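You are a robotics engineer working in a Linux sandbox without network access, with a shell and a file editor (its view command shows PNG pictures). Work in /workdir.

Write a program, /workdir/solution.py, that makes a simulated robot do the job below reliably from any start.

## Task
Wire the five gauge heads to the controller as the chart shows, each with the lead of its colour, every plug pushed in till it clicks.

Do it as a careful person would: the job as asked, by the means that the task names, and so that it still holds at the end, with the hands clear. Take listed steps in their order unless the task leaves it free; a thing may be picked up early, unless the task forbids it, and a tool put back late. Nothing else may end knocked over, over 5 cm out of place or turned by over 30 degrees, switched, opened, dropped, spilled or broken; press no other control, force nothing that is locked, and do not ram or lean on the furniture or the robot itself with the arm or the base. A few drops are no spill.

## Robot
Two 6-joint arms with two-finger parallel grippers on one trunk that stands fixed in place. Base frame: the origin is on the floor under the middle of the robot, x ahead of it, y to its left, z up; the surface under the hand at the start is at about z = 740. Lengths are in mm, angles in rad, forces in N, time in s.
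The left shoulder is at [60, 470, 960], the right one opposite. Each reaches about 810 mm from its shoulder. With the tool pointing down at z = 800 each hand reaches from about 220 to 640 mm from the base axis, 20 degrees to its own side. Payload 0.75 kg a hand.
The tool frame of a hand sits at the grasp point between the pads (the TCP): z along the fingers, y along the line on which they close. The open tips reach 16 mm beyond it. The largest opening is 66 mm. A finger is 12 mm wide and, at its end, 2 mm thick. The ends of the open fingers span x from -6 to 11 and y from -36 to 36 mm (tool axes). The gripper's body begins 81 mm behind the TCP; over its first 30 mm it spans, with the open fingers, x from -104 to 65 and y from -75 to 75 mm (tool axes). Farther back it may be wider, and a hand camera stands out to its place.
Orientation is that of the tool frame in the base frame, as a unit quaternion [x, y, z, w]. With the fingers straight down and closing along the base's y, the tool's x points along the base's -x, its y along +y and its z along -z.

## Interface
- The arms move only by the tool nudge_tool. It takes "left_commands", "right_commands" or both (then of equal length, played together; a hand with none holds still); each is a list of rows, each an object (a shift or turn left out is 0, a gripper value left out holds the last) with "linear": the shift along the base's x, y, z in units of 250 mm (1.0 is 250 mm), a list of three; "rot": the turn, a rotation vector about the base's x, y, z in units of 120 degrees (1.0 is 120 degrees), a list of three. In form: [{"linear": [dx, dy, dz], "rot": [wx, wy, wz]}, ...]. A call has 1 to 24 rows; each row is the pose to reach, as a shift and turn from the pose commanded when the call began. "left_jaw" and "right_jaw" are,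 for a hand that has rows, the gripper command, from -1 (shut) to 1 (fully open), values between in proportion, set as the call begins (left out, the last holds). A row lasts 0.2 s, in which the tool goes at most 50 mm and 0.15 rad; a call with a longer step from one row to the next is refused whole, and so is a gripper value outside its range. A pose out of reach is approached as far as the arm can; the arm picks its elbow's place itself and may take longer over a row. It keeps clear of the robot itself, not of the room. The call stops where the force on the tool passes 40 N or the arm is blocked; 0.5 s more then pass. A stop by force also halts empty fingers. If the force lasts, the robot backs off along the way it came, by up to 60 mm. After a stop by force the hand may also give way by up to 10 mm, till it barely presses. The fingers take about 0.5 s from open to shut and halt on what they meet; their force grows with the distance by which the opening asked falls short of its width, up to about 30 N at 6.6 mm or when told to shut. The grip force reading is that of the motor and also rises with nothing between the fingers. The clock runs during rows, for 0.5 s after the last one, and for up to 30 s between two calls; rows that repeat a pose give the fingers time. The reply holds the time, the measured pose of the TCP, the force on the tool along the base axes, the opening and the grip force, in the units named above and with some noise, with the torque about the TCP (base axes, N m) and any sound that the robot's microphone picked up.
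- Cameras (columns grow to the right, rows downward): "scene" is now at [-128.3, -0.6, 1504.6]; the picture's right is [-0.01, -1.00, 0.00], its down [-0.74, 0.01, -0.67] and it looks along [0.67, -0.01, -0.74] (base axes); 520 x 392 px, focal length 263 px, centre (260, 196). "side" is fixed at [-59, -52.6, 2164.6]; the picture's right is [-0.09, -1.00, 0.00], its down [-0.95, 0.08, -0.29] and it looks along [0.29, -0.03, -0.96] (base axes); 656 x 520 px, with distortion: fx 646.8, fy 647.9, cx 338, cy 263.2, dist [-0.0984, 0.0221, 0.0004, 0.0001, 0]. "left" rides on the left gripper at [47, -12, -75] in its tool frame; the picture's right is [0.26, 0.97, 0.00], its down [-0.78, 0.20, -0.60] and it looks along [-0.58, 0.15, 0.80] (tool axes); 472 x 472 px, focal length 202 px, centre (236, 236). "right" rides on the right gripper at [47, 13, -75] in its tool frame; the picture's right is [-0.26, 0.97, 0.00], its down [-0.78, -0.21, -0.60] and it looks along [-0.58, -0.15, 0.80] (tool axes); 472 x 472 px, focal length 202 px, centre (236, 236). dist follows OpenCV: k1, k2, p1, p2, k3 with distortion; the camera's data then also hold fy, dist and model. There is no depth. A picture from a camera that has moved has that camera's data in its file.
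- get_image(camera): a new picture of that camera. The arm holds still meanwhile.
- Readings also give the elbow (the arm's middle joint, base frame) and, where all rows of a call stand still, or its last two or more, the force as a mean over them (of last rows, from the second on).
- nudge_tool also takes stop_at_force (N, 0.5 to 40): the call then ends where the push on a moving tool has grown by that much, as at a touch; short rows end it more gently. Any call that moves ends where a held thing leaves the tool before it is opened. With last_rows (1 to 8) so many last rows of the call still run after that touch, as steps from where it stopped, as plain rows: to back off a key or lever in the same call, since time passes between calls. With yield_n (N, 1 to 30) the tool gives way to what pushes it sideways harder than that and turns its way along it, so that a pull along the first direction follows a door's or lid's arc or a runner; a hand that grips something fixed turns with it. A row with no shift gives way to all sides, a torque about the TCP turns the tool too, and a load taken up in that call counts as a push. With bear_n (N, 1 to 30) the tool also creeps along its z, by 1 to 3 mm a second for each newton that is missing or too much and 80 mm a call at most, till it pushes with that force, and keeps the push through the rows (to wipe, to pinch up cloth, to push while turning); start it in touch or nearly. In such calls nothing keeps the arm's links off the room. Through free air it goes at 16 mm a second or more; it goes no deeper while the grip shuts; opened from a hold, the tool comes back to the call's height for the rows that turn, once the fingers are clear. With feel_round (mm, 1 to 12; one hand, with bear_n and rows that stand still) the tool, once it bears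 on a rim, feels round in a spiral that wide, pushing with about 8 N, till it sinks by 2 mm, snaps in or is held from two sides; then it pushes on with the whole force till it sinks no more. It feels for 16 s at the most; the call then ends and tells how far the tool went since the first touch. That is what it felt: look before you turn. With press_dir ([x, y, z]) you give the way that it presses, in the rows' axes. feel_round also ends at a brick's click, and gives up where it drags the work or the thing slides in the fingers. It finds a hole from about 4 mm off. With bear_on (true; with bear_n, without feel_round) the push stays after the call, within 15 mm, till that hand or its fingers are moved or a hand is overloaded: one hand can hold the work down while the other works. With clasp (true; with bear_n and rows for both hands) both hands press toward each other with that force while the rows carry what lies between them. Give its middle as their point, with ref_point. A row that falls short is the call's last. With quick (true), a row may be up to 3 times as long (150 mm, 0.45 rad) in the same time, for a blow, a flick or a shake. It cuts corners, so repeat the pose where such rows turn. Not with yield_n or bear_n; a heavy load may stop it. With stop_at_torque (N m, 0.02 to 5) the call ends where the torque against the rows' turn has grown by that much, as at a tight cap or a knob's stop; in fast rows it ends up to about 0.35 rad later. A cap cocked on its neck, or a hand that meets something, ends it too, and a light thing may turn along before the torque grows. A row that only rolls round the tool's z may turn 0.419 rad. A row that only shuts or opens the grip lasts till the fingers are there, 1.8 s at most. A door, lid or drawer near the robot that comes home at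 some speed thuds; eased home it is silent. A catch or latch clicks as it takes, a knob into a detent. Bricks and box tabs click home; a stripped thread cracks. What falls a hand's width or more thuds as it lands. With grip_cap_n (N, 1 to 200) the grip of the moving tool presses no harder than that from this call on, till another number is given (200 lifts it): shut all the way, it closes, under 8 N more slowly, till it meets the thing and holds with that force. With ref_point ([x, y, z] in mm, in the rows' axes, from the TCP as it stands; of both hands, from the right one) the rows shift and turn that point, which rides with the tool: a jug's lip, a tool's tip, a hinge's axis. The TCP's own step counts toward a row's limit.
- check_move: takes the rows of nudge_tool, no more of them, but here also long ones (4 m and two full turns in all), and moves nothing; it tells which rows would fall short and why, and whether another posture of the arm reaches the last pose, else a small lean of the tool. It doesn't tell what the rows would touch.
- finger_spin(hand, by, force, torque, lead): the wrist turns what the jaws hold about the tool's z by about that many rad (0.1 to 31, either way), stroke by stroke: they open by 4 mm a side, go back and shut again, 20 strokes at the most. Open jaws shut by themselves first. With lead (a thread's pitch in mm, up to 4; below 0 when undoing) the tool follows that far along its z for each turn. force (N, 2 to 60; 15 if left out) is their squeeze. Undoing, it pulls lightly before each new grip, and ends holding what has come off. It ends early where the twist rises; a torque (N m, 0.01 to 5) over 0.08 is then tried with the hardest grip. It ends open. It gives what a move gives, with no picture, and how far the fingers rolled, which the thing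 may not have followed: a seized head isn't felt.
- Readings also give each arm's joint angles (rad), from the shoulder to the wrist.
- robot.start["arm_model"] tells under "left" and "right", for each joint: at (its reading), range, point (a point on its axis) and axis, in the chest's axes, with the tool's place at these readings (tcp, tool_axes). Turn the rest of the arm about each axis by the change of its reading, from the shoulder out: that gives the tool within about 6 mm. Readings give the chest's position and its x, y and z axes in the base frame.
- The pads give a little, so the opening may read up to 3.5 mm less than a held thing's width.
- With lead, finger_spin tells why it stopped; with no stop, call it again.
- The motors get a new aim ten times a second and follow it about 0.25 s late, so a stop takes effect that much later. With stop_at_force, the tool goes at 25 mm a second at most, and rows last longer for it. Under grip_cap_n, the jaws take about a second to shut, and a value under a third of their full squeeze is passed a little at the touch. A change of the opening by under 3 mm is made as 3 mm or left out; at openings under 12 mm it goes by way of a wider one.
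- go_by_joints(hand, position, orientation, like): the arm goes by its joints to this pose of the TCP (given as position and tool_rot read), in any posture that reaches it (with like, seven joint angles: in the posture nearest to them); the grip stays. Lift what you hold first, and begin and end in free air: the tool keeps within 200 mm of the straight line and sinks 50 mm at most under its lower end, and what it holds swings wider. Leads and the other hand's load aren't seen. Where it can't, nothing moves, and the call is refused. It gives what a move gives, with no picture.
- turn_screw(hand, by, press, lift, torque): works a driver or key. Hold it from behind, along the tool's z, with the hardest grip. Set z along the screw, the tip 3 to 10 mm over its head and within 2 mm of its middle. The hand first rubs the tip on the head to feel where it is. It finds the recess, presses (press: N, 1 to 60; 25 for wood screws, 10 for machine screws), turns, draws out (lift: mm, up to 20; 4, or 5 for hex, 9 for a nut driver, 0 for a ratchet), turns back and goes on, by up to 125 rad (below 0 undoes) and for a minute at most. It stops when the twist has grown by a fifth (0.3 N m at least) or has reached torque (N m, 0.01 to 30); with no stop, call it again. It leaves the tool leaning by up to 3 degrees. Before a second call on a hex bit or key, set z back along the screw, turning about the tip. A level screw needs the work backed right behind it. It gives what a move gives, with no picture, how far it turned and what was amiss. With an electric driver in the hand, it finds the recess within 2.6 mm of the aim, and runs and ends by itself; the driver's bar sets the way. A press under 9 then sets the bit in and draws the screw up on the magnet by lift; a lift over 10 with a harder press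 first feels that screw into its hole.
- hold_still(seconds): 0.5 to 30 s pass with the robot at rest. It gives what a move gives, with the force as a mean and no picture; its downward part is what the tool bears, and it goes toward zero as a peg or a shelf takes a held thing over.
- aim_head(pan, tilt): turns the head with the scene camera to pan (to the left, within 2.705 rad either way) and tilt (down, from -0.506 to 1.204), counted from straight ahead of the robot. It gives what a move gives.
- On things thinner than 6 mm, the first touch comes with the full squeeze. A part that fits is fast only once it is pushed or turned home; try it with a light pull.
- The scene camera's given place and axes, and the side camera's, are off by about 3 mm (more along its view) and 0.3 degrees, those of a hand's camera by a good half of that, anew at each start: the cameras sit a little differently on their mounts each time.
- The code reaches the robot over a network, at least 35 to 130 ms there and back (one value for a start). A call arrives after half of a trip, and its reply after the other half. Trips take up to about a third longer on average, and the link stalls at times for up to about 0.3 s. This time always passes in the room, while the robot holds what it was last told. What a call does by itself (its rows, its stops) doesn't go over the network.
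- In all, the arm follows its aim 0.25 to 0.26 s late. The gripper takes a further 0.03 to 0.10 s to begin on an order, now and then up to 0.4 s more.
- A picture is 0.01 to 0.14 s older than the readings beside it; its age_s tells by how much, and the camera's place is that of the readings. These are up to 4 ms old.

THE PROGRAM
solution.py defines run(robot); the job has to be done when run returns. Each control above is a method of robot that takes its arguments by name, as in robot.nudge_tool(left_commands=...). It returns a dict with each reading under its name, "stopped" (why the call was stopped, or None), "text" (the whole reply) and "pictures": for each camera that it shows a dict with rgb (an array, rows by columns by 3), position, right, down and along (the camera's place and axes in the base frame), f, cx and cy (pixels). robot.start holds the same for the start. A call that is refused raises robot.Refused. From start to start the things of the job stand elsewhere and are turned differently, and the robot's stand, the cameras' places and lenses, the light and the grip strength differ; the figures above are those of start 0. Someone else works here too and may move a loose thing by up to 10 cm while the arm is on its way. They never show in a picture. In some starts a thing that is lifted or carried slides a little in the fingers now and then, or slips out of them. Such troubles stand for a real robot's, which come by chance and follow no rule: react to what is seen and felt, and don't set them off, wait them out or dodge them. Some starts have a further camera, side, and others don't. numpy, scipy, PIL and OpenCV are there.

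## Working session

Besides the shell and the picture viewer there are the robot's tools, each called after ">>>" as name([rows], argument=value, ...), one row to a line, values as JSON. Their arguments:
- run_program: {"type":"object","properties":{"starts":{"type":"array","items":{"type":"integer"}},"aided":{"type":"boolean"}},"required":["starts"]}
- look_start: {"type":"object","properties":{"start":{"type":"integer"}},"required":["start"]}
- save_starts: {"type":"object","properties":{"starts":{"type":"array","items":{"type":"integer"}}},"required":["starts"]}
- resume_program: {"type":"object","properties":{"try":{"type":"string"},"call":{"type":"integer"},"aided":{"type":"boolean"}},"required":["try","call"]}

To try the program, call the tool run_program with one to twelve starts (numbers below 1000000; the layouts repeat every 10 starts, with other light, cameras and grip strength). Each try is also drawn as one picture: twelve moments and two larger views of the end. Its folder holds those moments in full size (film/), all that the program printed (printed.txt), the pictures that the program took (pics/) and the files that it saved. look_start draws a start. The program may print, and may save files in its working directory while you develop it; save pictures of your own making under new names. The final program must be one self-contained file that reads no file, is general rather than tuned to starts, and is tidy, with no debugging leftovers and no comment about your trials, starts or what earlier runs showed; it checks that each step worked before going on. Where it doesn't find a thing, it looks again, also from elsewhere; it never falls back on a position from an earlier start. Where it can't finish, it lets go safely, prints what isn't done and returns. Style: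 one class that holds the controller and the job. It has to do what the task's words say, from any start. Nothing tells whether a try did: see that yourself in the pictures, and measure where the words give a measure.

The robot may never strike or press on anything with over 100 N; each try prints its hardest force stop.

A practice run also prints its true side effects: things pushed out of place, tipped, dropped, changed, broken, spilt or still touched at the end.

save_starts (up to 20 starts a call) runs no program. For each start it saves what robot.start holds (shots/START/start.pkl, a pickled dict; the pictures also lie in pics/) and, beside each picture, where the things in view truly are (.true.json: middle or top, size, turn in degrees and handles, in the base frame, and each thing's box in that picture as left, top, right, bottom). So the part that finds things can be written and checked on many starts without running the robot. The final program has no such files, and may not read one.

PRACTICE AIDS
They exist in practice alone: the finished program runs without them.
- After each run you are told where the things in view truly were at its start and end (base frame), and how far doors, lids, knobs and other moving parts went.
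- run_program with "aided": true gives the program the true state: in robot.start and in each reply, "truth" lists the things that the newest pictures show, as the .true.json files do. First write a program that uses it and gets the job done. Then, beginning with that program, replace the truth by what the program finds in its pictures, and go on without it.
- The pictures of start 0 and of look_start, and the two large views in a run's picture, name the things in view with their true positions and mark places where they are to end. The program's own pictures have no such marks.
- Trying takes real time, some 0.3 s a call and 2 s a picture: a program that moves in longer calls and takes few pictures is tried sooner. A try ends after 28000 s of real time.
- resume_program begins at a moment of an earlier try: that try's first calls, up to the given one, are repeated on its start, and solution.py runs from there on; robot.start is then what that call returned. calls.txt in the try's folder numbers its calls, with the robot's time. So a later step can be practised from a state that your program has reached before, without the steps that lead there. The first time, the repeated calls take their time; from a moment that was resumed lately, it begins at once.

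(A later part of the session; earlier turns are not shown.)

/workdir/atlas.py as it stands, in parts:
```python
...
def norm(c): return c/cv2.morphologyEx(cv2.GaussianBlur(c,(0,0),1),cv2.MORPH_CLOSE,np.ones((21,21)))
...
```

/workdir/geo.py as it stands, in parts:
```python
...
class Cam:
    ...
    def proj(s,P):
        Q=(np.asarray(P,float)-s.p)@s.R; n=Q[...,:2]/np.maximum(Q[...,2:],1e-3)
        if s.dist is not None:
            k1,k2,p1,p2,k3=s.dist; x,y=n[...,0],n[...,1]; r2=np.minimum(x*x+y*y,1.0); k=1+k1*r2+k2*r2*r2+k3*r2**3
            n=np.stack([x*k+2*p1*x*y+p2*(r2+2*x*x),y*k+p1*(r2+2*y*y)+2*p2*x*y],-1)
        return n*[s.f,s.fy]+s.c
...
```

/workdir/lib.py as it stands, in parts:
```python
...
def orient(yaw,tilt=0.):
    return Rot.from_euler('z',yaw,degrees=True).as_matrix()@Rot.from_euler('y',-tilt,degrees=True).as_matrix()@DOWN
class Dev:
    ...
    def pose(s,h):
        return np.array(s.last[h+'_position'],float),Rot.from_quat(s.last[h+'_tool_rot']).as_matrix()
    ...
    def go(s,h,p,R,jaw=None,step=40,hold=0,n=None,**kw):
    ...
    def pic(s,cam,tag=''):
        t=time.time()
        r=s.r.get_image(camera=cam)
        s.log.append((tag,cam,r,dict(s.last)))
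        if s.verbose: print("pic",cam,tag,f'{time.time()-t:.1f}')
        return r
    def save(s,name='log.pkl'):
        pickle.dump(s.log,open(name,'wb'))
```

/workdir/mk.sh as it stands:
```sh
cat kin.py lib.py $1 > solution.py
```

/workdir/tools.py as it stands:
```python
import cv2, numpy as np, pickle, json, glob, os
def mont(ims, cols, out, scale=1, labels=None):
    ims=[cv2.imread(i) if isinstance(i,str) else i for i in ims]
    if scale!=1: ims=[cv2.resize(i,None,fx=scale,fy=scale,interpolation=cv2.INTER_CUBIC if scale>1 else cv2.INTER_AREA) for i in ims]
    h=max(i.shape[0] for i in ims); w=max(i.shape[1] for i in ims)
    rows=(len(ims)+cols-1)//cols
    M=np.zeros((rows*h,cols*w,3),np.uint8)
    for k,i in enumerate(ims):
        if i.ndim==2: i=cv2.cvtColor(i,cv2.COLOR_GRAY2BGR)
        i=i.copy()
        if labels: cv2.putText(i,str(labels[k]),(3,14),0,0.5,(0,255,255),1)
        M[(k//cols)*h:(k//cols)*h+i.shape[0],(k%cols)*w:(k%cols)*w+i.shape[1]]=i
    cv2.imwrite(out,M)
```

```bash
cd /workdir && python -c "
from tools import *
f=['054','065','068','071','075','079','082']
ims=[cv2.imread(f'runs/003_start0/pics/{a}_left.png')[::-1,::-1].copy() for a in f[1:]]
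mont(ims,3,'tmp/a.png',1.2,f[1:])
ims=[cv2.imread(f'shots/{k}/pics/000_side.png')[90:420,:] for k in range(10)]
mont(ims,3,'tmp/b.png',1,list(range(10)))
"; cat e2.py
```

```text
def run(robot):
    d=Dev(robot)
    def settle(h,t=0.6):
        d.last=robot.hold_still(seconds=t); q,Q=d.pose(h); print('   settled',np.round(q-d.cmd[h][0],1),d.last[h+'_wrist_force'],d.last[h+'_grip_width'],[l for l in d.last['text'].split('\n') if 'ound' in l])
    def truth(r,col):
        print([ (t['centre'],t['yaw'],t['tilt']) for t in r['truth'] if t['name']==col+' gauge plug'] if isinstance(r['truth'],list) else r['truth'])
    for h,col,c,ang,sock in [('right','green',np.array([456,-295,747.]),-86,[530,-298,795]),('left','green',np.array([452,257,747.]),95,[505,120,795])]:
        u=np.array([np.cos(np.radians(ang)),np.sin(np.radians(ang)),0])
        R=orient(ang,35)
        g=c-8*u; g[2]=761
        d.go(h,g+[0,0,90],R); settle(h); d.pic(h,'above')
        d.go(h,g+[0,0,40],R,jaw=0.2); settle(h); d.pic(h,'above')
        d.go(h,g+[0,0,15],R); settle(h); d.pic(h,'above')
        for dz in [5,0,-4,-8]:
            d.go(h,g+[0,0,dz],R); settle(h)
        d.pic(h,'down')
        d.go(h,g+[0,0,-3],R,jaw=-1,hold=4); settle(h); truth(d.pic(h,'closed'),col)
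        d.go(h,g+[0,0,60],R); settle(h); truth(d.pic(h,'lifted'),col)
        s=np.array(sock,float)
        d.go(h,s+[-100,0,30],orient(4,35)); settle(h); truth(d.pic(h,'pre'),col)
        d.go(h,s+[-60,0,14],orient(4,35)); settle(h); truth(d.pic(h,'pre'),col)
        d.go(h,s+[-40,0,14],orient(4,35)); settle(h); truth(d.pic(h,'pre'),col)
        d.pic('side')
        d.go(h,s+[-100,0,30],orient(4,35))
        if h=='right':
            d.go(h,g+[0,0,0],R);d.go(h,g+[0,0,0],R,jaw=0.3,hold=3); d.go(h,g+[0,0,150],R)
    d.save()
```

View /workdir/tmp/a.png

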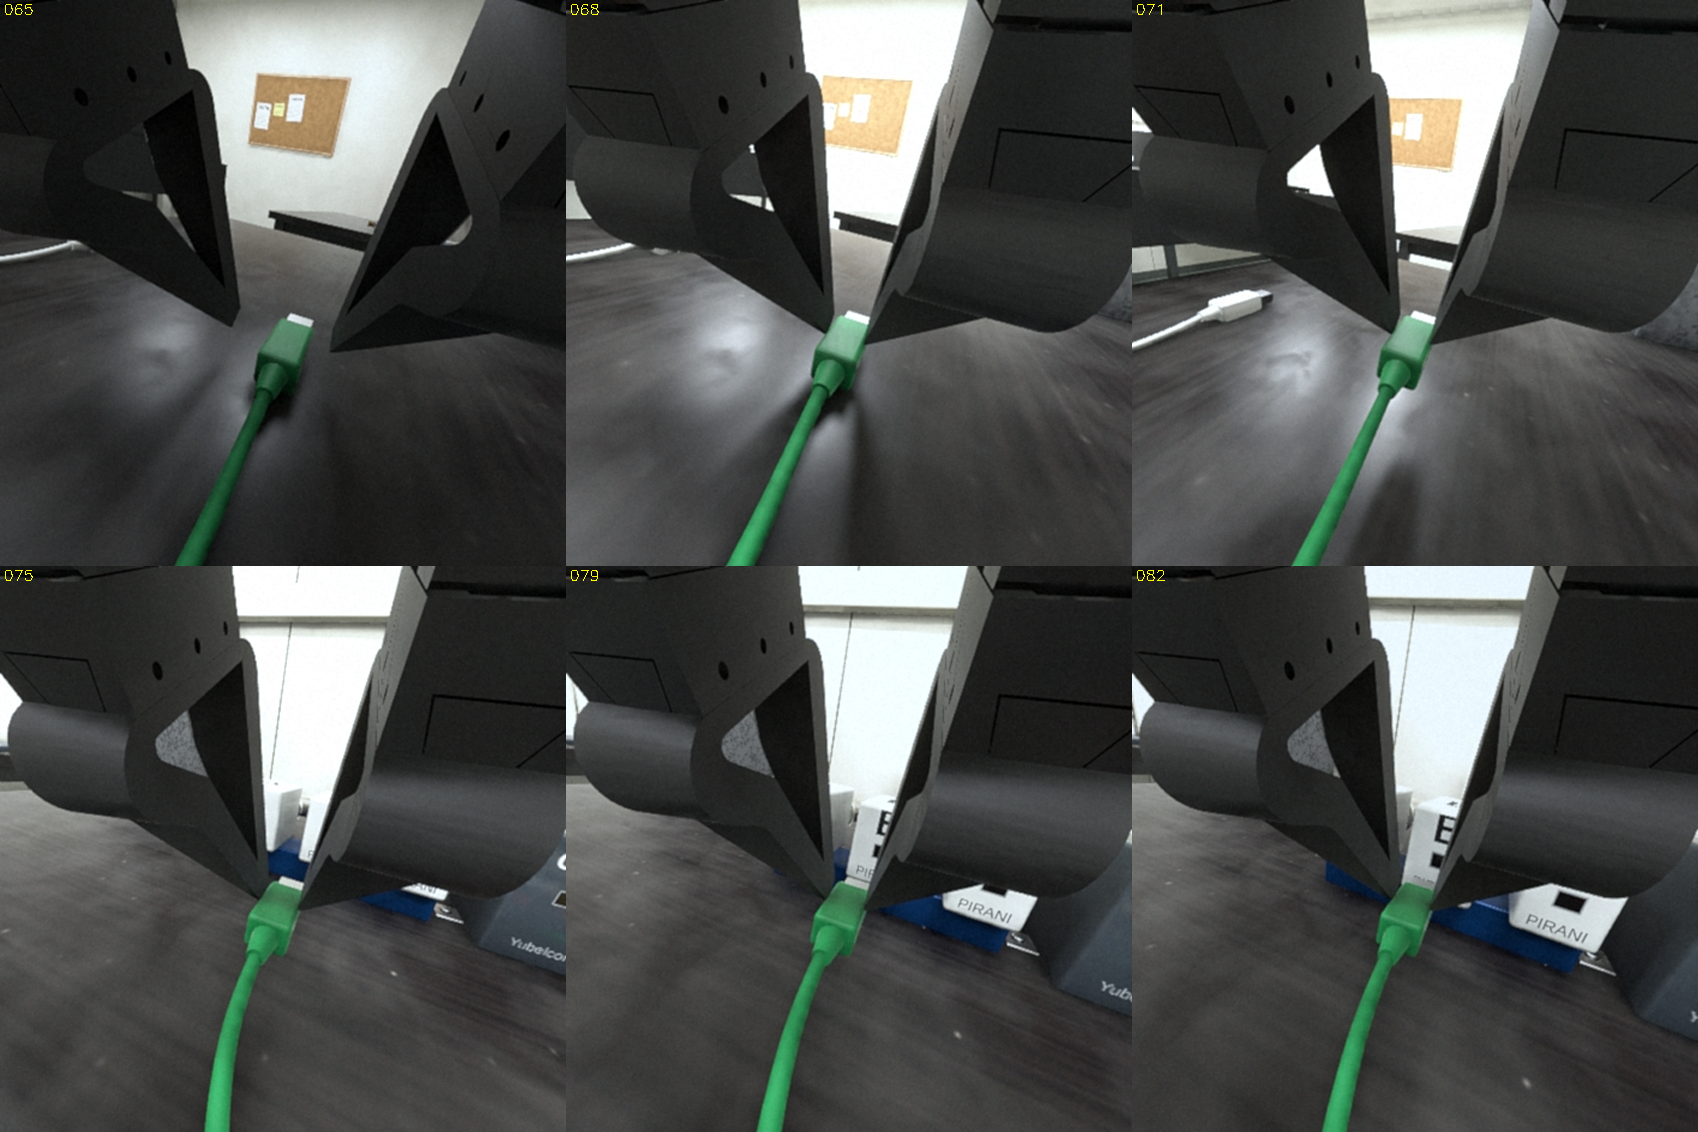

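View /workdir/tmp/b.png

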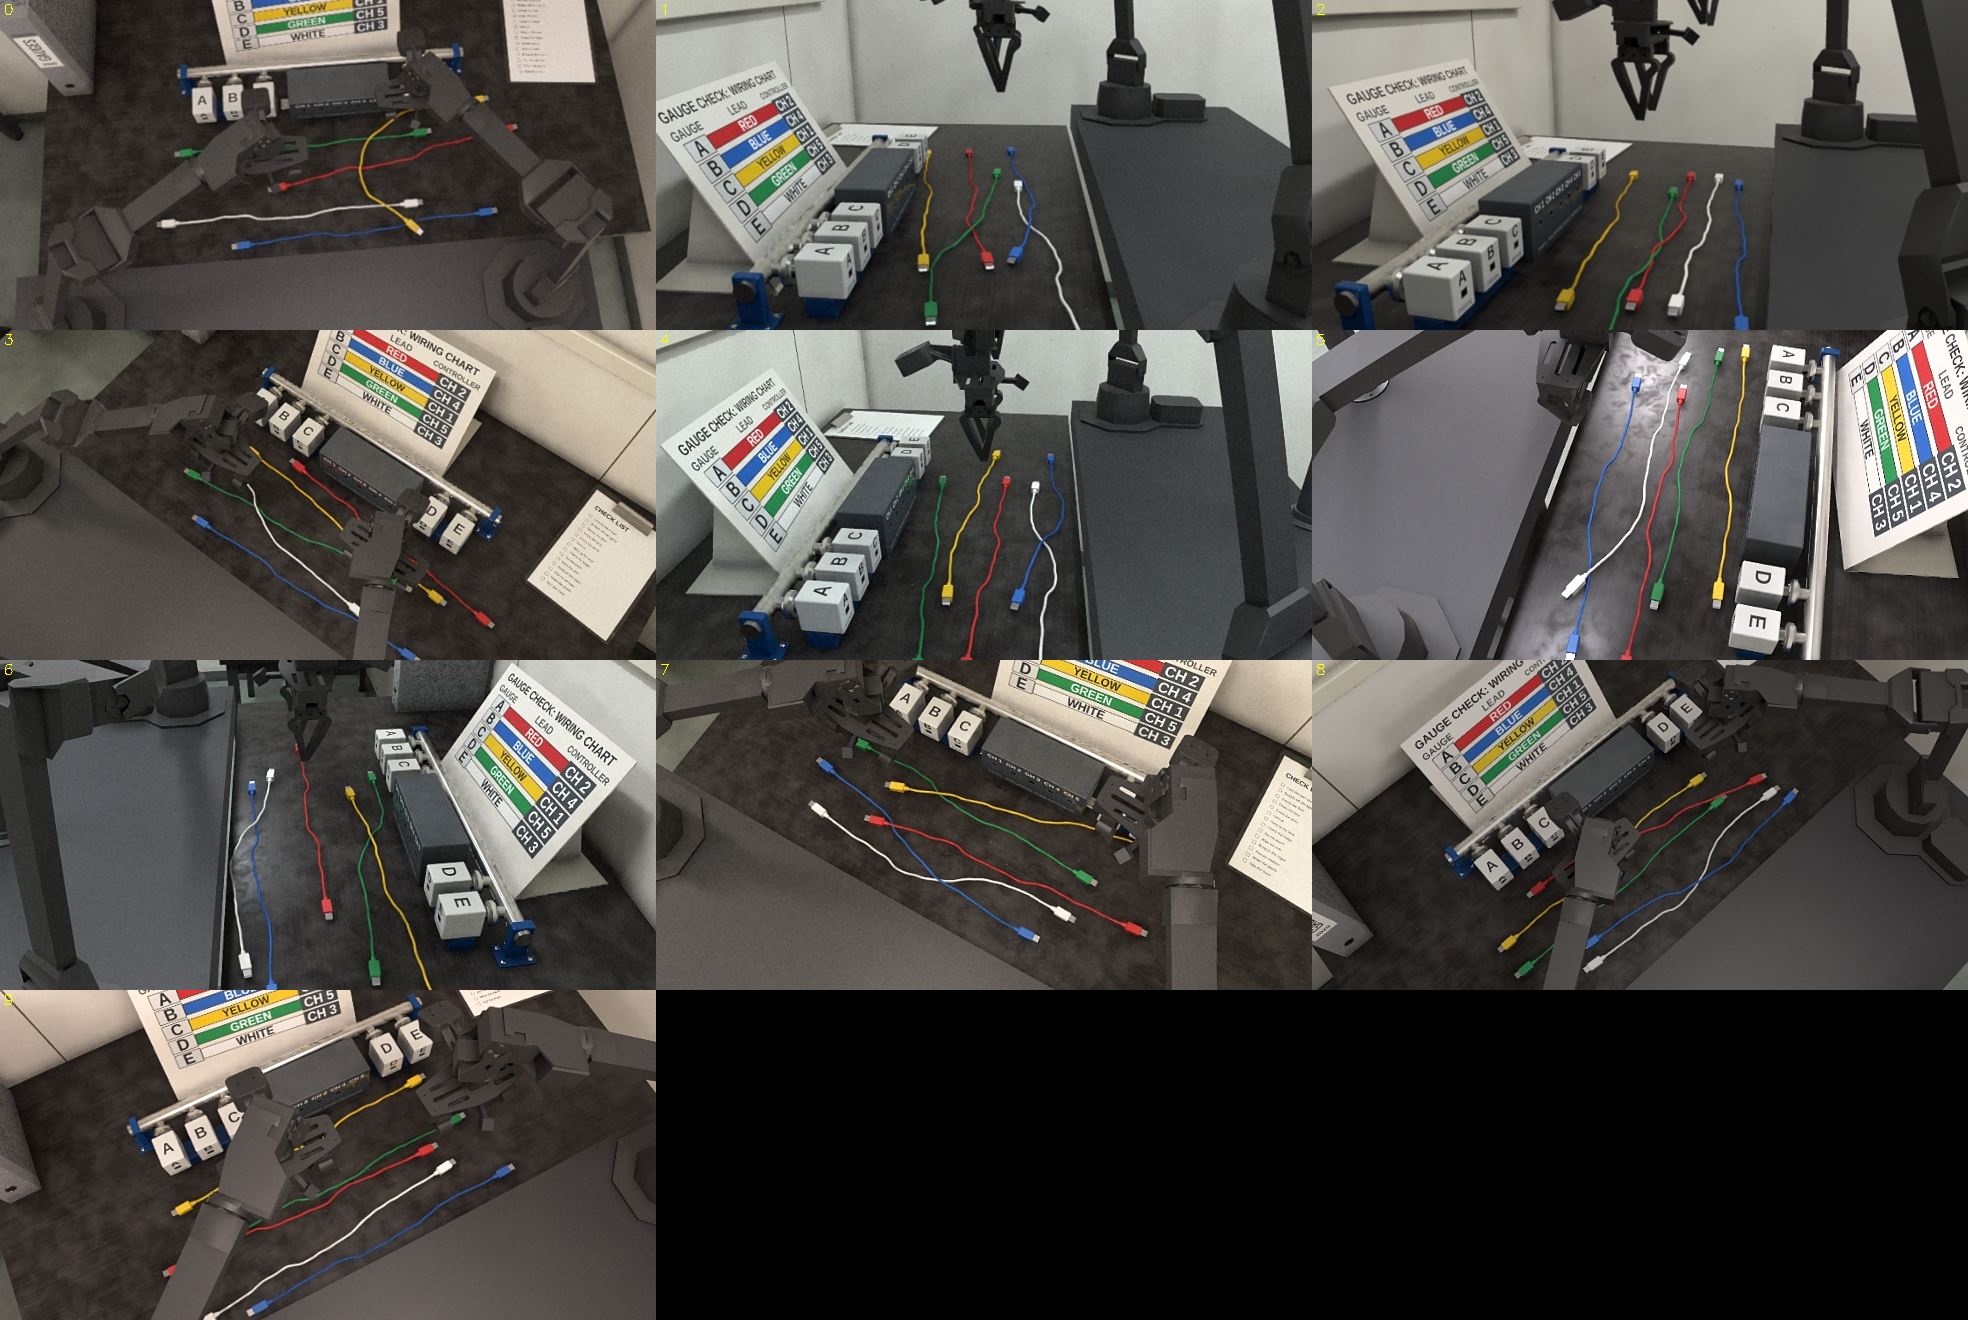

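```bash
cd /workdir && cat > t9.py <<'EOF'
from tools import *
from geo import *
import time
GY=[310,240,170,-170,-240]
def model():
    P=[];V=[]
    for y in GY:
        for dy in(-17,-8,0,8,17):
            for x in(5,15,30,45,54):
                if abs(dy)>10 or x<8 or x>50: P.append((x,y+dy,30));V.append(1)
            if abs(dy)>10:
                for z in(-15,0,15): P.append((0,y+dy,z));V.append(.8)
            for z in(-35,-48): P.append((0,y+dy,z));V.append(0)
            P.append((-25,y+dy,-55));V.append(0)
            if abs(dy)>10: P.append((72,y+dy,30));V.append(0)
        for dy in(-35,35):
            for x in(5,17,30,42,54): P.append((x,y+dy,30));V.append(0)
    for y in range(-100,101,20):
        for x in (10,40,70): P.append((x,y,40));V.append(0.1)
    return np.array(P,float),np.array(V,float)
def find(cam):
    P,V=model(); V=(V-V.mean()); V/=np.linalg.norm(V)
    g=np.sqrt(cam.rgb.min(2).astype(np.float32))
    def score(C):
        c,s=np.cos(C[:,2:]),np.sin(C[:,2:])
        W=np.stack([C[:,:1]+c*P[:,0]-s*P[:,1],C[:,1:2]+s*P[:,0]+c*P[:,1],795+P[:,2]+0*c],-1)
        I=cv2.remap(g,cam.proj(W).astype(np.float32),None,cv2.INTER_LINEAR); I-=I.mean(1,keepdims=True)
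        return I@V/(np.linalg.norm(I,axis=1)+1e-6)
    grid=lambda *a:np.stack(np.meshgrid(*a),-1).reshape(-1,3)
    C=grid(np.arange(420,660,12.),np.arange(-300,300,10.),np.radians(np.arange(-16,17,4.)))
    s=score(C); b=C[s.argmax()]
    for k in(3,1):
        C=b+grid(np.arange(-4,5)*k,np.arange(-4,5)*k,np.radians(np.arange(-4,5)*k*.25)); s=score(C); b=C[s.argmax()]
    return b,s.max()
if __name__=='__main__':
  for k in range(20):
    st=pickle.load(open(f'shots/{k}/start.pkl','rb')); o=[]
    for c in('scene','side'):
        t=time.time(); b,s=find(Cam(st['pictures'][c])); o.append(f'{b[0]:.0f} {b[1]:.0f} {np.degrees(b[2]):.1f} s={s:.2f}')
    tr=json.load(open(f'shots/{k}/pics/000_scene.true.json'))['things']
    print(k,o,f'{time.time()-t:.1f}s',np.round(st['pictures']['scene']['position']),st['chest position'],[t['foot_top_z'][0] for t in tr if 'chart' in t['name']])
EOF
python t9.py
```

```text
0 ['515 -109 0.5 s=0.83', '510 -107 -1.5 s=0.61'] 0.3s [-1.280e+02 -1.000e+00  1.505e+03] [-0.1, 0.0, 960.1] [740.0]
1 ['510 -50 0.8 s=0.76', '512 -41 0.5 s=0.79'] 0.2s [-135.    5. 1496.] [0.0, -0.1, 960.1] []
2 ['513 -61 0.8 s=0.83', '514 -58 0.2 s=0.82'] 0.3s [-129.   -5. 1503.] [-0.0, 0.0, 960.0] []
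3 ['511 -156 0.0 s=0.82', '510 -167 0.2 s=0.84'] 0.3s [-144.  -27. 1492.] [0.1, 0.1, 959.8] []
4 ['525 -57 0.0 s=0.84', '515 -55 0.0 s=0.84'] 0.3s [-143.  -14. 1488.] [0.1, 0.1, 960.0] []
5 ['516 -56 0.8 s=0.79', '513 -59 0.0 s=0.91'] 0.3s [-133.    7. 1499.] [-0.1, -0.0, 959.9] []
6 ['516 -15 0.8 s=0.84', '513 -9 -0.2 s=0.91'] 0.3s [-139.    6. 1491.] [0.1, -0.1, 960.0] []
7 ['516 -111 1.0 s=0.84', '491 -113 -4.5 s=0.68'] 0.2s [-127.    6. 1507.] [-0.1, -0.1, 959.8] []
8 ['518 -57 0.2 s=0.84', '515 -51 0.0 s=0.92'] 0.2s [-142.   10. 1488.] [-0.1, 0.1, 960.1] []
9 ['517 46 0.8 s=0.83', '512 47 0.3 s=0.89'] 0.3s [-146.   18. 1486.] [-0.1, 0.0, 960.1] []
10 ['511 -112 0.0 s=0.84', '518 -109 0.0 s=0.73'] 0.3s [-140.   -6. 1490.] [-0.0, 0.2, 960.1] [740.0]
11 ['510 -64 1.0 s=0.69', '518 -59 0.8 s=0.77'] 0.3s [-127.  -12. 1508.] [0.2, -0.0, 960.1] []
12 ['513 -59 1.3 s=0.88', '517 -54 0.2 s=0.83'] 0.3s [-134.    2. 1497.] [0.0, -0.0, 960.1] [740.0]
13 ['513 -152 0.0 s=0.81', '519 -163 0.0 s=0.87'] 0.3s [-129.  -14. 1505.] [-0.1, 0.0, 960.0] []
14 ['512 -60 0.8 s=0.77', '521 -62 0.5 s=0.81'] 0.3s [-140.  -12. 1491.] [0.2, -0.0, 960.0] []
15 ['512 -60 0.2 s=0.78', '516 -52 0.5 s=0.82'] 0.3s [-129.    8. 1504.] [0.1, 0.2, 960.0] []
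16 ['516 -5 -0.5 s=0.90', '515 -19 -0.2 s=0.91'] 0.3s [-134.   -3. 1496.] [0.0, 0.1, 960.0] []
17 ['516 -113 0.2 s=0.73', '516 -111 0.2 s=0.81'] 0.3s [-141.   -2. 1489.] [-0.1, -0.1, 959.9] []
18 ['511 -62 -1.0 s=0.90', '511 -68 -0.5 s=0.90'] 0.3s [-138.    8. 1493.] [-0.0, 0.1, 960.1] [740.0]
19 ['514 40 -0.2 s=0.94', '521 46 0.0 s=0.78'] 0.2s [-135.   26. 1502.] [-0.0, 0.2, 960.0] []
```

```bash
cd /workdir && python -c "
from tools import *
from geo import *
from kin import *
L=pickle.load(open('runs/003_start0/log.pkl','rb'))
tag,cam,r,l=L[14]
print({k:v for k,v in l.items() if k not in('pictures','truth','text')}); print(l['text']); print({k:(v if k!='rgb' else 0) for k,v in r['pictures'][cam].items()}); print(r.keys(), r['text'])
st=pickle.load(open('shots/0/start.pkl','rb'));print(st['arm_model']['left'])
np.set_printoptions(precision=4,suppress=True)
for tag,cam,r,l in L:
    if cam=='side': continue
    c=Cam(r['pictures'][cam]); R=Rot.from_quat(l[cam+'_tool_rot']).as_matrix(); p=np.array(l[cam+'_position'])
    print(cam,tag,R.T@(c.p-p),Rot.from_matrix(R.T@c.R).as_rotvec(),p, l[cam+'_grip_width'])
"
```

```text
{'stopped': None, 'clock': 55.7, 'left_position': [451.7, 249.6, 772.7], 'left_tool_rot': [0.708, -0.636, -0.214, -0.22], 'left_wrist_force': [-1.4, -1.9, 12.4], 'left_mean force': [-1.2, -1.51, 11.89], 'left_moment': [-0.43, -0.69, 0.12], 'left_grip_width': 14.8, 'left_gripper_force': 30.3, 'left_joint angles': [0.705, 0.894, 0.0, 1.267, -0.449, 1.449, 2.545], 'left_elbow': [266.1, 294.0, 1101.9], 'right_position': [456.7, -280.6, 930.4], 'right_tool_rot': [0.664, 0.681, -0.199, 0.236], 'right_wrist_force': [5.1, 4.0, -3.5], 'right_mean force': [4.74, 3.65, -3.81], 'right_moment': [0.02, -0.13, 0.09], 'right_grip_width': 42.6, 'right_gripper_force': 0.1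, 'right_joint angles': [0.672, 0.548, 0.0, 1.339, -0.517, 1.623, 2.286], 'right_elbow': [221.9, -340.9, 1185.0], 'chest position': [-0.4, -0.1, 959.9], 'chest axes': [[1.0, 0.0, 0.0003], [0.0, 1.0, 0.0001], [-0.0003, -0.0001, 1.0]], 'head pan, tilt': [-0.007, 0.84], 'stops so far': '1, the hardest at 40 N'}
clock: 55.7
left_position: [451.7, 249.6, 772.7]
left_tool_rot: [0.708, -0.636, -0.214, -0.22]
left_wrist_force: [-1.4, -1.9, 12.4]
left_mean force: [-1.2, -1.51, 11.89]
left_moment: [-0.43, -0.69, 0.12]
left_grip_width: 14.8
left_gripper_force: 30.3
left_joint angles: [0.705, 0.894, 0.0, 1.267, -0.449, 1.449, 2.545]
left_elbow: [266.1, 294.0, 1101.9]
right_position: [456.7, -280.6, 930.4]
right_tool_rot: [0.664, 0.681, -0.199, 0.236]
right_wrist_force: [5.1, 4.0, -3.5]
right_mean force: [4.74, 3.65, -3.81]
right_moment: [0.02, -0.13, 0.09]
right_grip_width: 42.6
right_gripper_force: 0.1
right_joint angles: [0.672, 0.548, 0.0, 1.339, -0.517, 1.623, 2.286]
right_elbow: [221.9, -340.9, 1185.0]
chest position: [-0.4, -0.1, 959.9]
chest axes: [[1.0, 0.0, 0.0003], [0.0, 1.0, 0.0001], [-0.0003, -0.0001, 1.0]]
head pan, tilt: [-0.007, 0.84]
stops so far: 1, the hardest at 40 N
{'position': array([471. , 168.2, 806.2]), 'right': array([-0.9369, -0.2959, -0.186 ]), 'down': array([-0.2658,  0.2577,  0.9289]), 'along': array([-0.227 ,  0.9198, -0.3202]), 'f': 201.7, 'cx': 236.0, 'cy': 236.0, 'age_s': 0.092, 'rgb': 0}
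dict_keys(['stopped', 'text', 'taken', 'truth', 'pictures']) taken
{'at': [1.08542, 0.50911, 0.0, 0.83357, 0.00052, 1.8134, 1.08402], 'range': [[-3.05433, 3.05433], [-1.81514, 1.22173], [0.0, 0.0], [0.03491, 3.10669], [-3.05433, 3.05433], [-1.8326, 2.19911], [-3.05433, 3.05433]], 'point': [[60.0, 470.0, -48.0], [60.0, 470.0, 0.0], [60.0, 470.0, 0.0], [152.5, 294.7, 232.9], [243.4, 122.4, 278.2], [288.8, 36.2, 300.8], [288.0, 37.5, 196.0]], 'axis': [[0.0, 0.0, -1.0], [0.8845, 0.4665, 0.0], [0.0, 0.0, 0.0], [0.8845, 0.4665, 0.0], [-0.4544, 0.8616, -0.2261], [0.8846, 0.4664, -0.0005], [0.0072, -0.0126, 0.9999]], 'slides': [False, False, False, False, False, False, False], 'tcp': [287.4, 38.7, 101.0], 'tool_axes': [[-1.0, 0.0007, 0.0064], [0.0008, 0.9999, 0.0126], [-0.0064, 0.0126, -0.9999]]}
right above [ 46.361   13.2922 -75.8736] [-0.4469 -0.5838  1.7589] [ 450.8 -287.6  853.7] 65.9
right above [ 46.5881  13.4209 -75.7947] [-0.4497 -0.5849  1.7585] [ 453.2 -286.7  806.1] 40.1
right above [ 46.5224  13.6652 -75.9295] [-0.4463 -0.5856  1.7591] [ 453.2 -286.7  783.8] 40.1
right down [ 46.3159  13.5509 -75.8359] [-0.4482 -0.5841  1.758 ] [ 455.7 -282.   779.7] 40.1
right closed [ 46.3175  13.3459 -75.4728] [-0.4479 -0.5843  1.7595] [ 455.7 -282.3  780.2] 0.0
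right lifted [ 46.6464  13.3326 -75.5138] [-0.4478 -0.5862  1.7596] [ 453.6 -284.1  835.2] 0.0
right pre [ 46.0803  12.3565 -75.4621] [-0.448  -0.5835  1.7591] [ 431.9 -292.3  846.6] 0.0
right pre [ 46.177   12.0346 -75.2566] [-0.4466 -0.5831  1.7593] [ 469.8 -293.5  840.9] 0.0
right pre [ 45.8453  12.3412 -75.5794] [-0.4461 -0.5823  1.7599] [ 490.1 -292.7  840.4] 0.0
left above [ 47.9826 -12.8463 -75.2488] [-0.542  -0.4191  1.267 ] [448.6 250.9 857.8] 65.9
left above [ 47.8346 -12.8878 -75.1938] [-0.5435 -0.4188  1.2647] [450.9 249.6 810.8] 40.1
left above [ 47.7717 -12.9856 -75.3309] [-0.5442 -0.4172  1.2662] [450.3 250.3 785. ] 40.1
left down [ 48.0718 -12.9147 -75.3392] [-0.5419 -0.4191  1.2657] [451.2 249.4 772.6] 40.1
left closed [ 48.0363 -12.851  -75.1536] [-0.5442 -0.4196  1.2662] [451.7 249.6 772.7] 14.8
left lifted [ 47.6887 -12.811  -75.6032] [-0.5412 -0.4177  1.2662] [445.  254.5 810. ] 14.8
left pre [ 47.0002 -13.032  -75.0725] [-0.5409 -0.4188  1.2658] [402.1 127.4 816.7] 14.8
left pre [ 47.0255 -13.2189 -74.9047] [-0.5418 -0.4173  1.2644] [440.7 125.8 815.7] 14.8
left pre [ 46.7715 -13.2247 -75.0929] [-0.5407 -0.4176  1.2645] [460.6 125.9 815.1] 14.8
```

```bash
cd /workdir
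cat > e6.py <<'EOF'
def run(robot):
    d=Dev(robot); out=[]
    def note(t,r,h='left'):
        q,Q=d.pose(h); print(t,np.round(q-d.cmd[h][0],1),np.round(np.degrees(Rot.from_matrix(Q@d.cmd[h][1].T).as_rotvec()),1),r[h+'_wrist_force'],r['clock'],r['stopped'])
    d.go('right',[330,-430,950],orient(0,10))
    d.go('left',[330,250,1020],orient(0,0),jaw=-0.5)
    for a in [-90,-60,-30,0,30,60,90,120,150,180]:
        d.go('left',[330,250,1020],orient(a,0)); d.last=robot.hold_still(seconds=.5); d.pic('side','carve')
    d.go('left',[330,250,1020],orient(90,0))
    for j in [-1,-0.5,-.2,0.1,0.4,1]:
        d.go('left',[330,250,1020],orient(90,45),jaw=j,hold=5); d.pic('left','jaw')
    for p,a in [([300,200,900],90),([330,100,900],90),([330,100,900],170),([300,0,900],150)]:
        d.go('left',p,orient(a,0)); d.last=robot.hold_still(seconds=.5); d.pic('left','plat')
    d.go('left',[330,200,900],orient(90,0))
    for p,a in [([400,250,850],0),([400,250,850],0),([400,255,845],0),([400,200,900],20)]:
        R=orient(a,35); t=time.time()
        r=robot.go_by_joints(hand='left',position=p,orientation=list(Rot.from_matrix(R).as_quat())); d.last=r; d.cmd['left']=(np.array(p,float),R); note(f'gbj {time.time()-t:.1f}',r)
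        r=d.go('left',p,R); note(' zero',r)
    print(r['text'][-300:])
    def probe():
        r=robot.check_move(left_commands=[{'linear':[3,0,0]},{'linear':[0,0,4]}]); print(r)
    probe()
    d.go('left',[420,420,800],orient(0,35),jaw=-1)
    r=d.go('left',[420,420,735],orient(0,35),stop_at_force=12); note('touch',r); print(r['text'][:200])
    d.cmd['left']=d.pose('left')
    r=d.go('left',d.cmd['left'][0],d.cmd['left'][1],hold=2); note('zero',r)
    for k in range(3):
        r=d.go('left',d.cmd['left'][0]+[0,0,10],d.cmd['left'][1]); note('up',r)
    r=d.go('left',[400,250,850],orient(0,35)); note('back',r)
    d.save()
EOF
sh mk.sh e6.py
```

```text
(no output)
```

>>> run_program(starts=[2])

```text
start 2: the program ran to its end; ended at 79 s after 74 calls; force stops 0; side effects: none; picture: runs/007_start2/film.png
truly, at the start (base frame, mm): red gauge lead middle [342.0, -136.0, 744.0]; red gauge plug middle [343.0, 139.0, 747.0], turned 1.0 degrees; red gauge plug middle [351.0, -411.0, 747.0], turned -178.0 degrees; blue gauge lead middle [225.0, -98.0, 743.0]; blue gauge plug middle [205.0, 178.0, 747.0], turned 4.0 degrees; blue gauge plug middle [245.0, -374.0, 747.0], turned -176.0 degrees; yellow gauge lead middle [452.0, -117.0, 743.0]; yellow gauge plug middle [429.0, 158.0, 747.0], turned 5.0 degrees; yellow gauge plug middle [475.0, -393.0, 747.0], turned -175.0 degrees; green gauge lead middle [358.0, -18.0, 744.0]; green gauge plug middle [352.0, 257.0, 747.0], turned 4.0 degrees; green gauge plug middle [370.0, -293.0, 747.0], turned -175.0 degrees; white gauge lead middle [290.0, -135.0, 743.0]; white gauge plug middle [289.0, 141.0, 747.0], turned 0.0 degrees; white gauge plug middle [291.0, -412.0, 747.0], turned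 -180.0 degrees
truly, at the end (base frame, mm): red gauge lead middle [342.0, -136.0, 744.0]; red gauge plug middle [343.0, 139.0, 747.0], turned 1.0 degrees; red gauge plug middle [351.0, -411.0, 747.0], turned -178.0 degrees; blue gauge lead middle [225.0, -98.0, 743.0]; blue gauge plug middle [205.0, 178.0, 747.0], turned 4.0 degrees; blue gauge plug middle [245.0, -374.0, 747.0], turned -176.0 degrees; yellow gauge lead middle [452.0, -117.0, 743.0]; yellow gauge plug middle [429.0, 158.0, 747.0], turned 5.0 degrees; yellow gauge plug middle [475.0, -393.0, 747.0], turned -175.0 degrees; green gauge lead middle [358.0, -18.0, 744.0]; green gauge plug middle [352.0, 257.0, 747.0], turned 4.0 degrees; green gauge plug middle [370.0, -293.0, 747.0], turned -175.0 degrees; white gauge lead middle [290.0, -135.0, 743.0]; white gauge plug middle [289.0, 141.0, 747.0], turned 0.0 degrees; white gauge plug middle [291.0, -412.0, 747.0], turned -180.0 degrees
gbj 2.6 [ 0.2 -0.3 -0.2] [0.2 0.2 0.2] [0.8, -3.4, 4.7] 63.3 None
 zero [ 0.1 -0.1 -0.4] [0.3 0.2 0.2] [1.8, -3.5, 5.7] 64.1 None
gbj 1.0 [ 0.   0.  -0.7] [0.3 0.2 0.2] [1.8, -2.8, 5.4] 64.8 None
 zero [-0.5  0.5 -0.9] [0.3 0.2 0.2] [0.2, -2.5, 4.5] 65.6 None
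gbj 1.1 [-0.2 -1.4  0.2] [0.2 0.1 0.2] [2.1, -3.4, 5.5] 66.4 None
 zero [-0.2 -0.5 -0.4] [0.2 0.1 0.1] [2.7, -3.2, 4.3] 67.2 None
gbj 1.3 [-2.3  4.4 -5.8] [ 0.5  0.6 -0.4] [-7.7, 12.1, -0.1] 68.5 None
 zero [-2.2  3.7 -5. ] [0.6 0.6 0. ] [-7.5, 11.6, -0.5] 69.3 None
right_joint angles: [0.159, -0.335, 0.0, 2.288, -0.021, 1.016, 0.169]
right_elbow: [18.1, -477.0, 1263.1]
left joints allow a turn about the tool's z of: [4.712, -1.222]
chest position: [-0.0, 0.0, 960.0]
chest axes: [[1.0, 0.0, 0.0], [0.0, 1.0, 0.0], [0.0, 0.0, 1.0]]
head pan, tilt: [-0.065, 0.855]
{'stopped': None, 'text': 'left hand would fall short: row 1, 2 (row 1: joint 2 at its end (1 is at the shoulder); short by 467.0 mm and 0.0 rad; no clear posture reaches the last pose from here)', 'left hand would fall short': 'row 1, 2 (row 1: joint 2 at its end (1 is at the shoulder); short by 467.0 mm and 0.0 rad; no clear posture reaches the last pose from here)', 'pictures': {}}
touch [-1.1 -0.6 26.8] [ 0.   0.4 -0.1] [0.0, -0.3, 3.0] 74.0 stopped in row 2 (left hand): the force on the tool changed by as much as was asked; the commanded pose now lies on the row's line, as far along as the tool got
clock: 74.0
left_position: [418.9, 419.4, 761.8]
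left_tool_rot: [0.001, 0.955, 0.0, 0.297]
left_wrist_force: [0.0, -0.3, 3.0]
left_moment: [-0.07, 0.36, 0.0]
left_grip_width: 0.0
left_gripper_force: 2
zero [0.2 0.  0.2] [-0.1  0.  -0.1] [-0.7, -0.4, 3.0] 75.2 None
up [-1.1  0.7 -6.9] [0.1 0.6 0.1] [4.0, -0.7, -11.6] 75.9 None
up [-0.6 -0.1 -6.1] [0.  0.7 0. ] [3.9, -2.5, -10.2] 76.7 None
up [ 0.2 -0.4 -6.1] [-0.1  0.6 -0. ] [7.8, -2.6, -10.3] 77.5 None
back [-2.1  6.2 -6. ] [0.8 0.6 0. ] [-5.1, 5.1, -3.5] 79.0 None
```

```bash
cd /workdir && cat > t10.py <<'EOF'
from tools import *
from geo import *
L=pickle.load(open('runs/007_start2/log.pkl','rb')); ims=[]
for tag,cam,r,l in L:
    if tag!='carve': continue
    c=Cam(r['pictures'][cam]); R=Rot.from_quat(l['left_tool_rot']).as_matrix(); p=np.array(l['left_position'])
    ax=np.cross([0,0,1],p-c.p); ax/=np.linalg.norm(ax)
    u,v=np.meshgrid(np.arange(110,-110,-.5),np.arange(190,-30,-.5))
    W=p+u[...,None]*ax+v[...,None]*[0,0,1]
    im=cv2.remap(c.rgb[...,::-1],c.proj(W).astype(np.float32),None,cv2.INTER_CUBIC)
    im=(255*(im/255.)**0.6).astype(np.uint8)
    for k in range(0,440,40): im[k+20,::4]=(0,0,255); im[::4,k+20]=(0,0,255)
    for a,col in zip(R.T,[(0,0,255),(0,255,0)]): cv2.line(im,(220,380),(int(220-60*a@ax),380),col,2)
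    ims.append(im)
mont(ims,4,'tmp/a.png')
ims=[r['pictures'][cam]['rgb'][::-1,::-1,::-1].copy() for tag,cam,r,l in L if tag!='carve']
mont(ims,4,'tmp/b.png',1,[l['left_grip_width'] for tag,cam,r,l in L if tag!='carve'])
EOF
python t10.py
```

```text
(no output)
```

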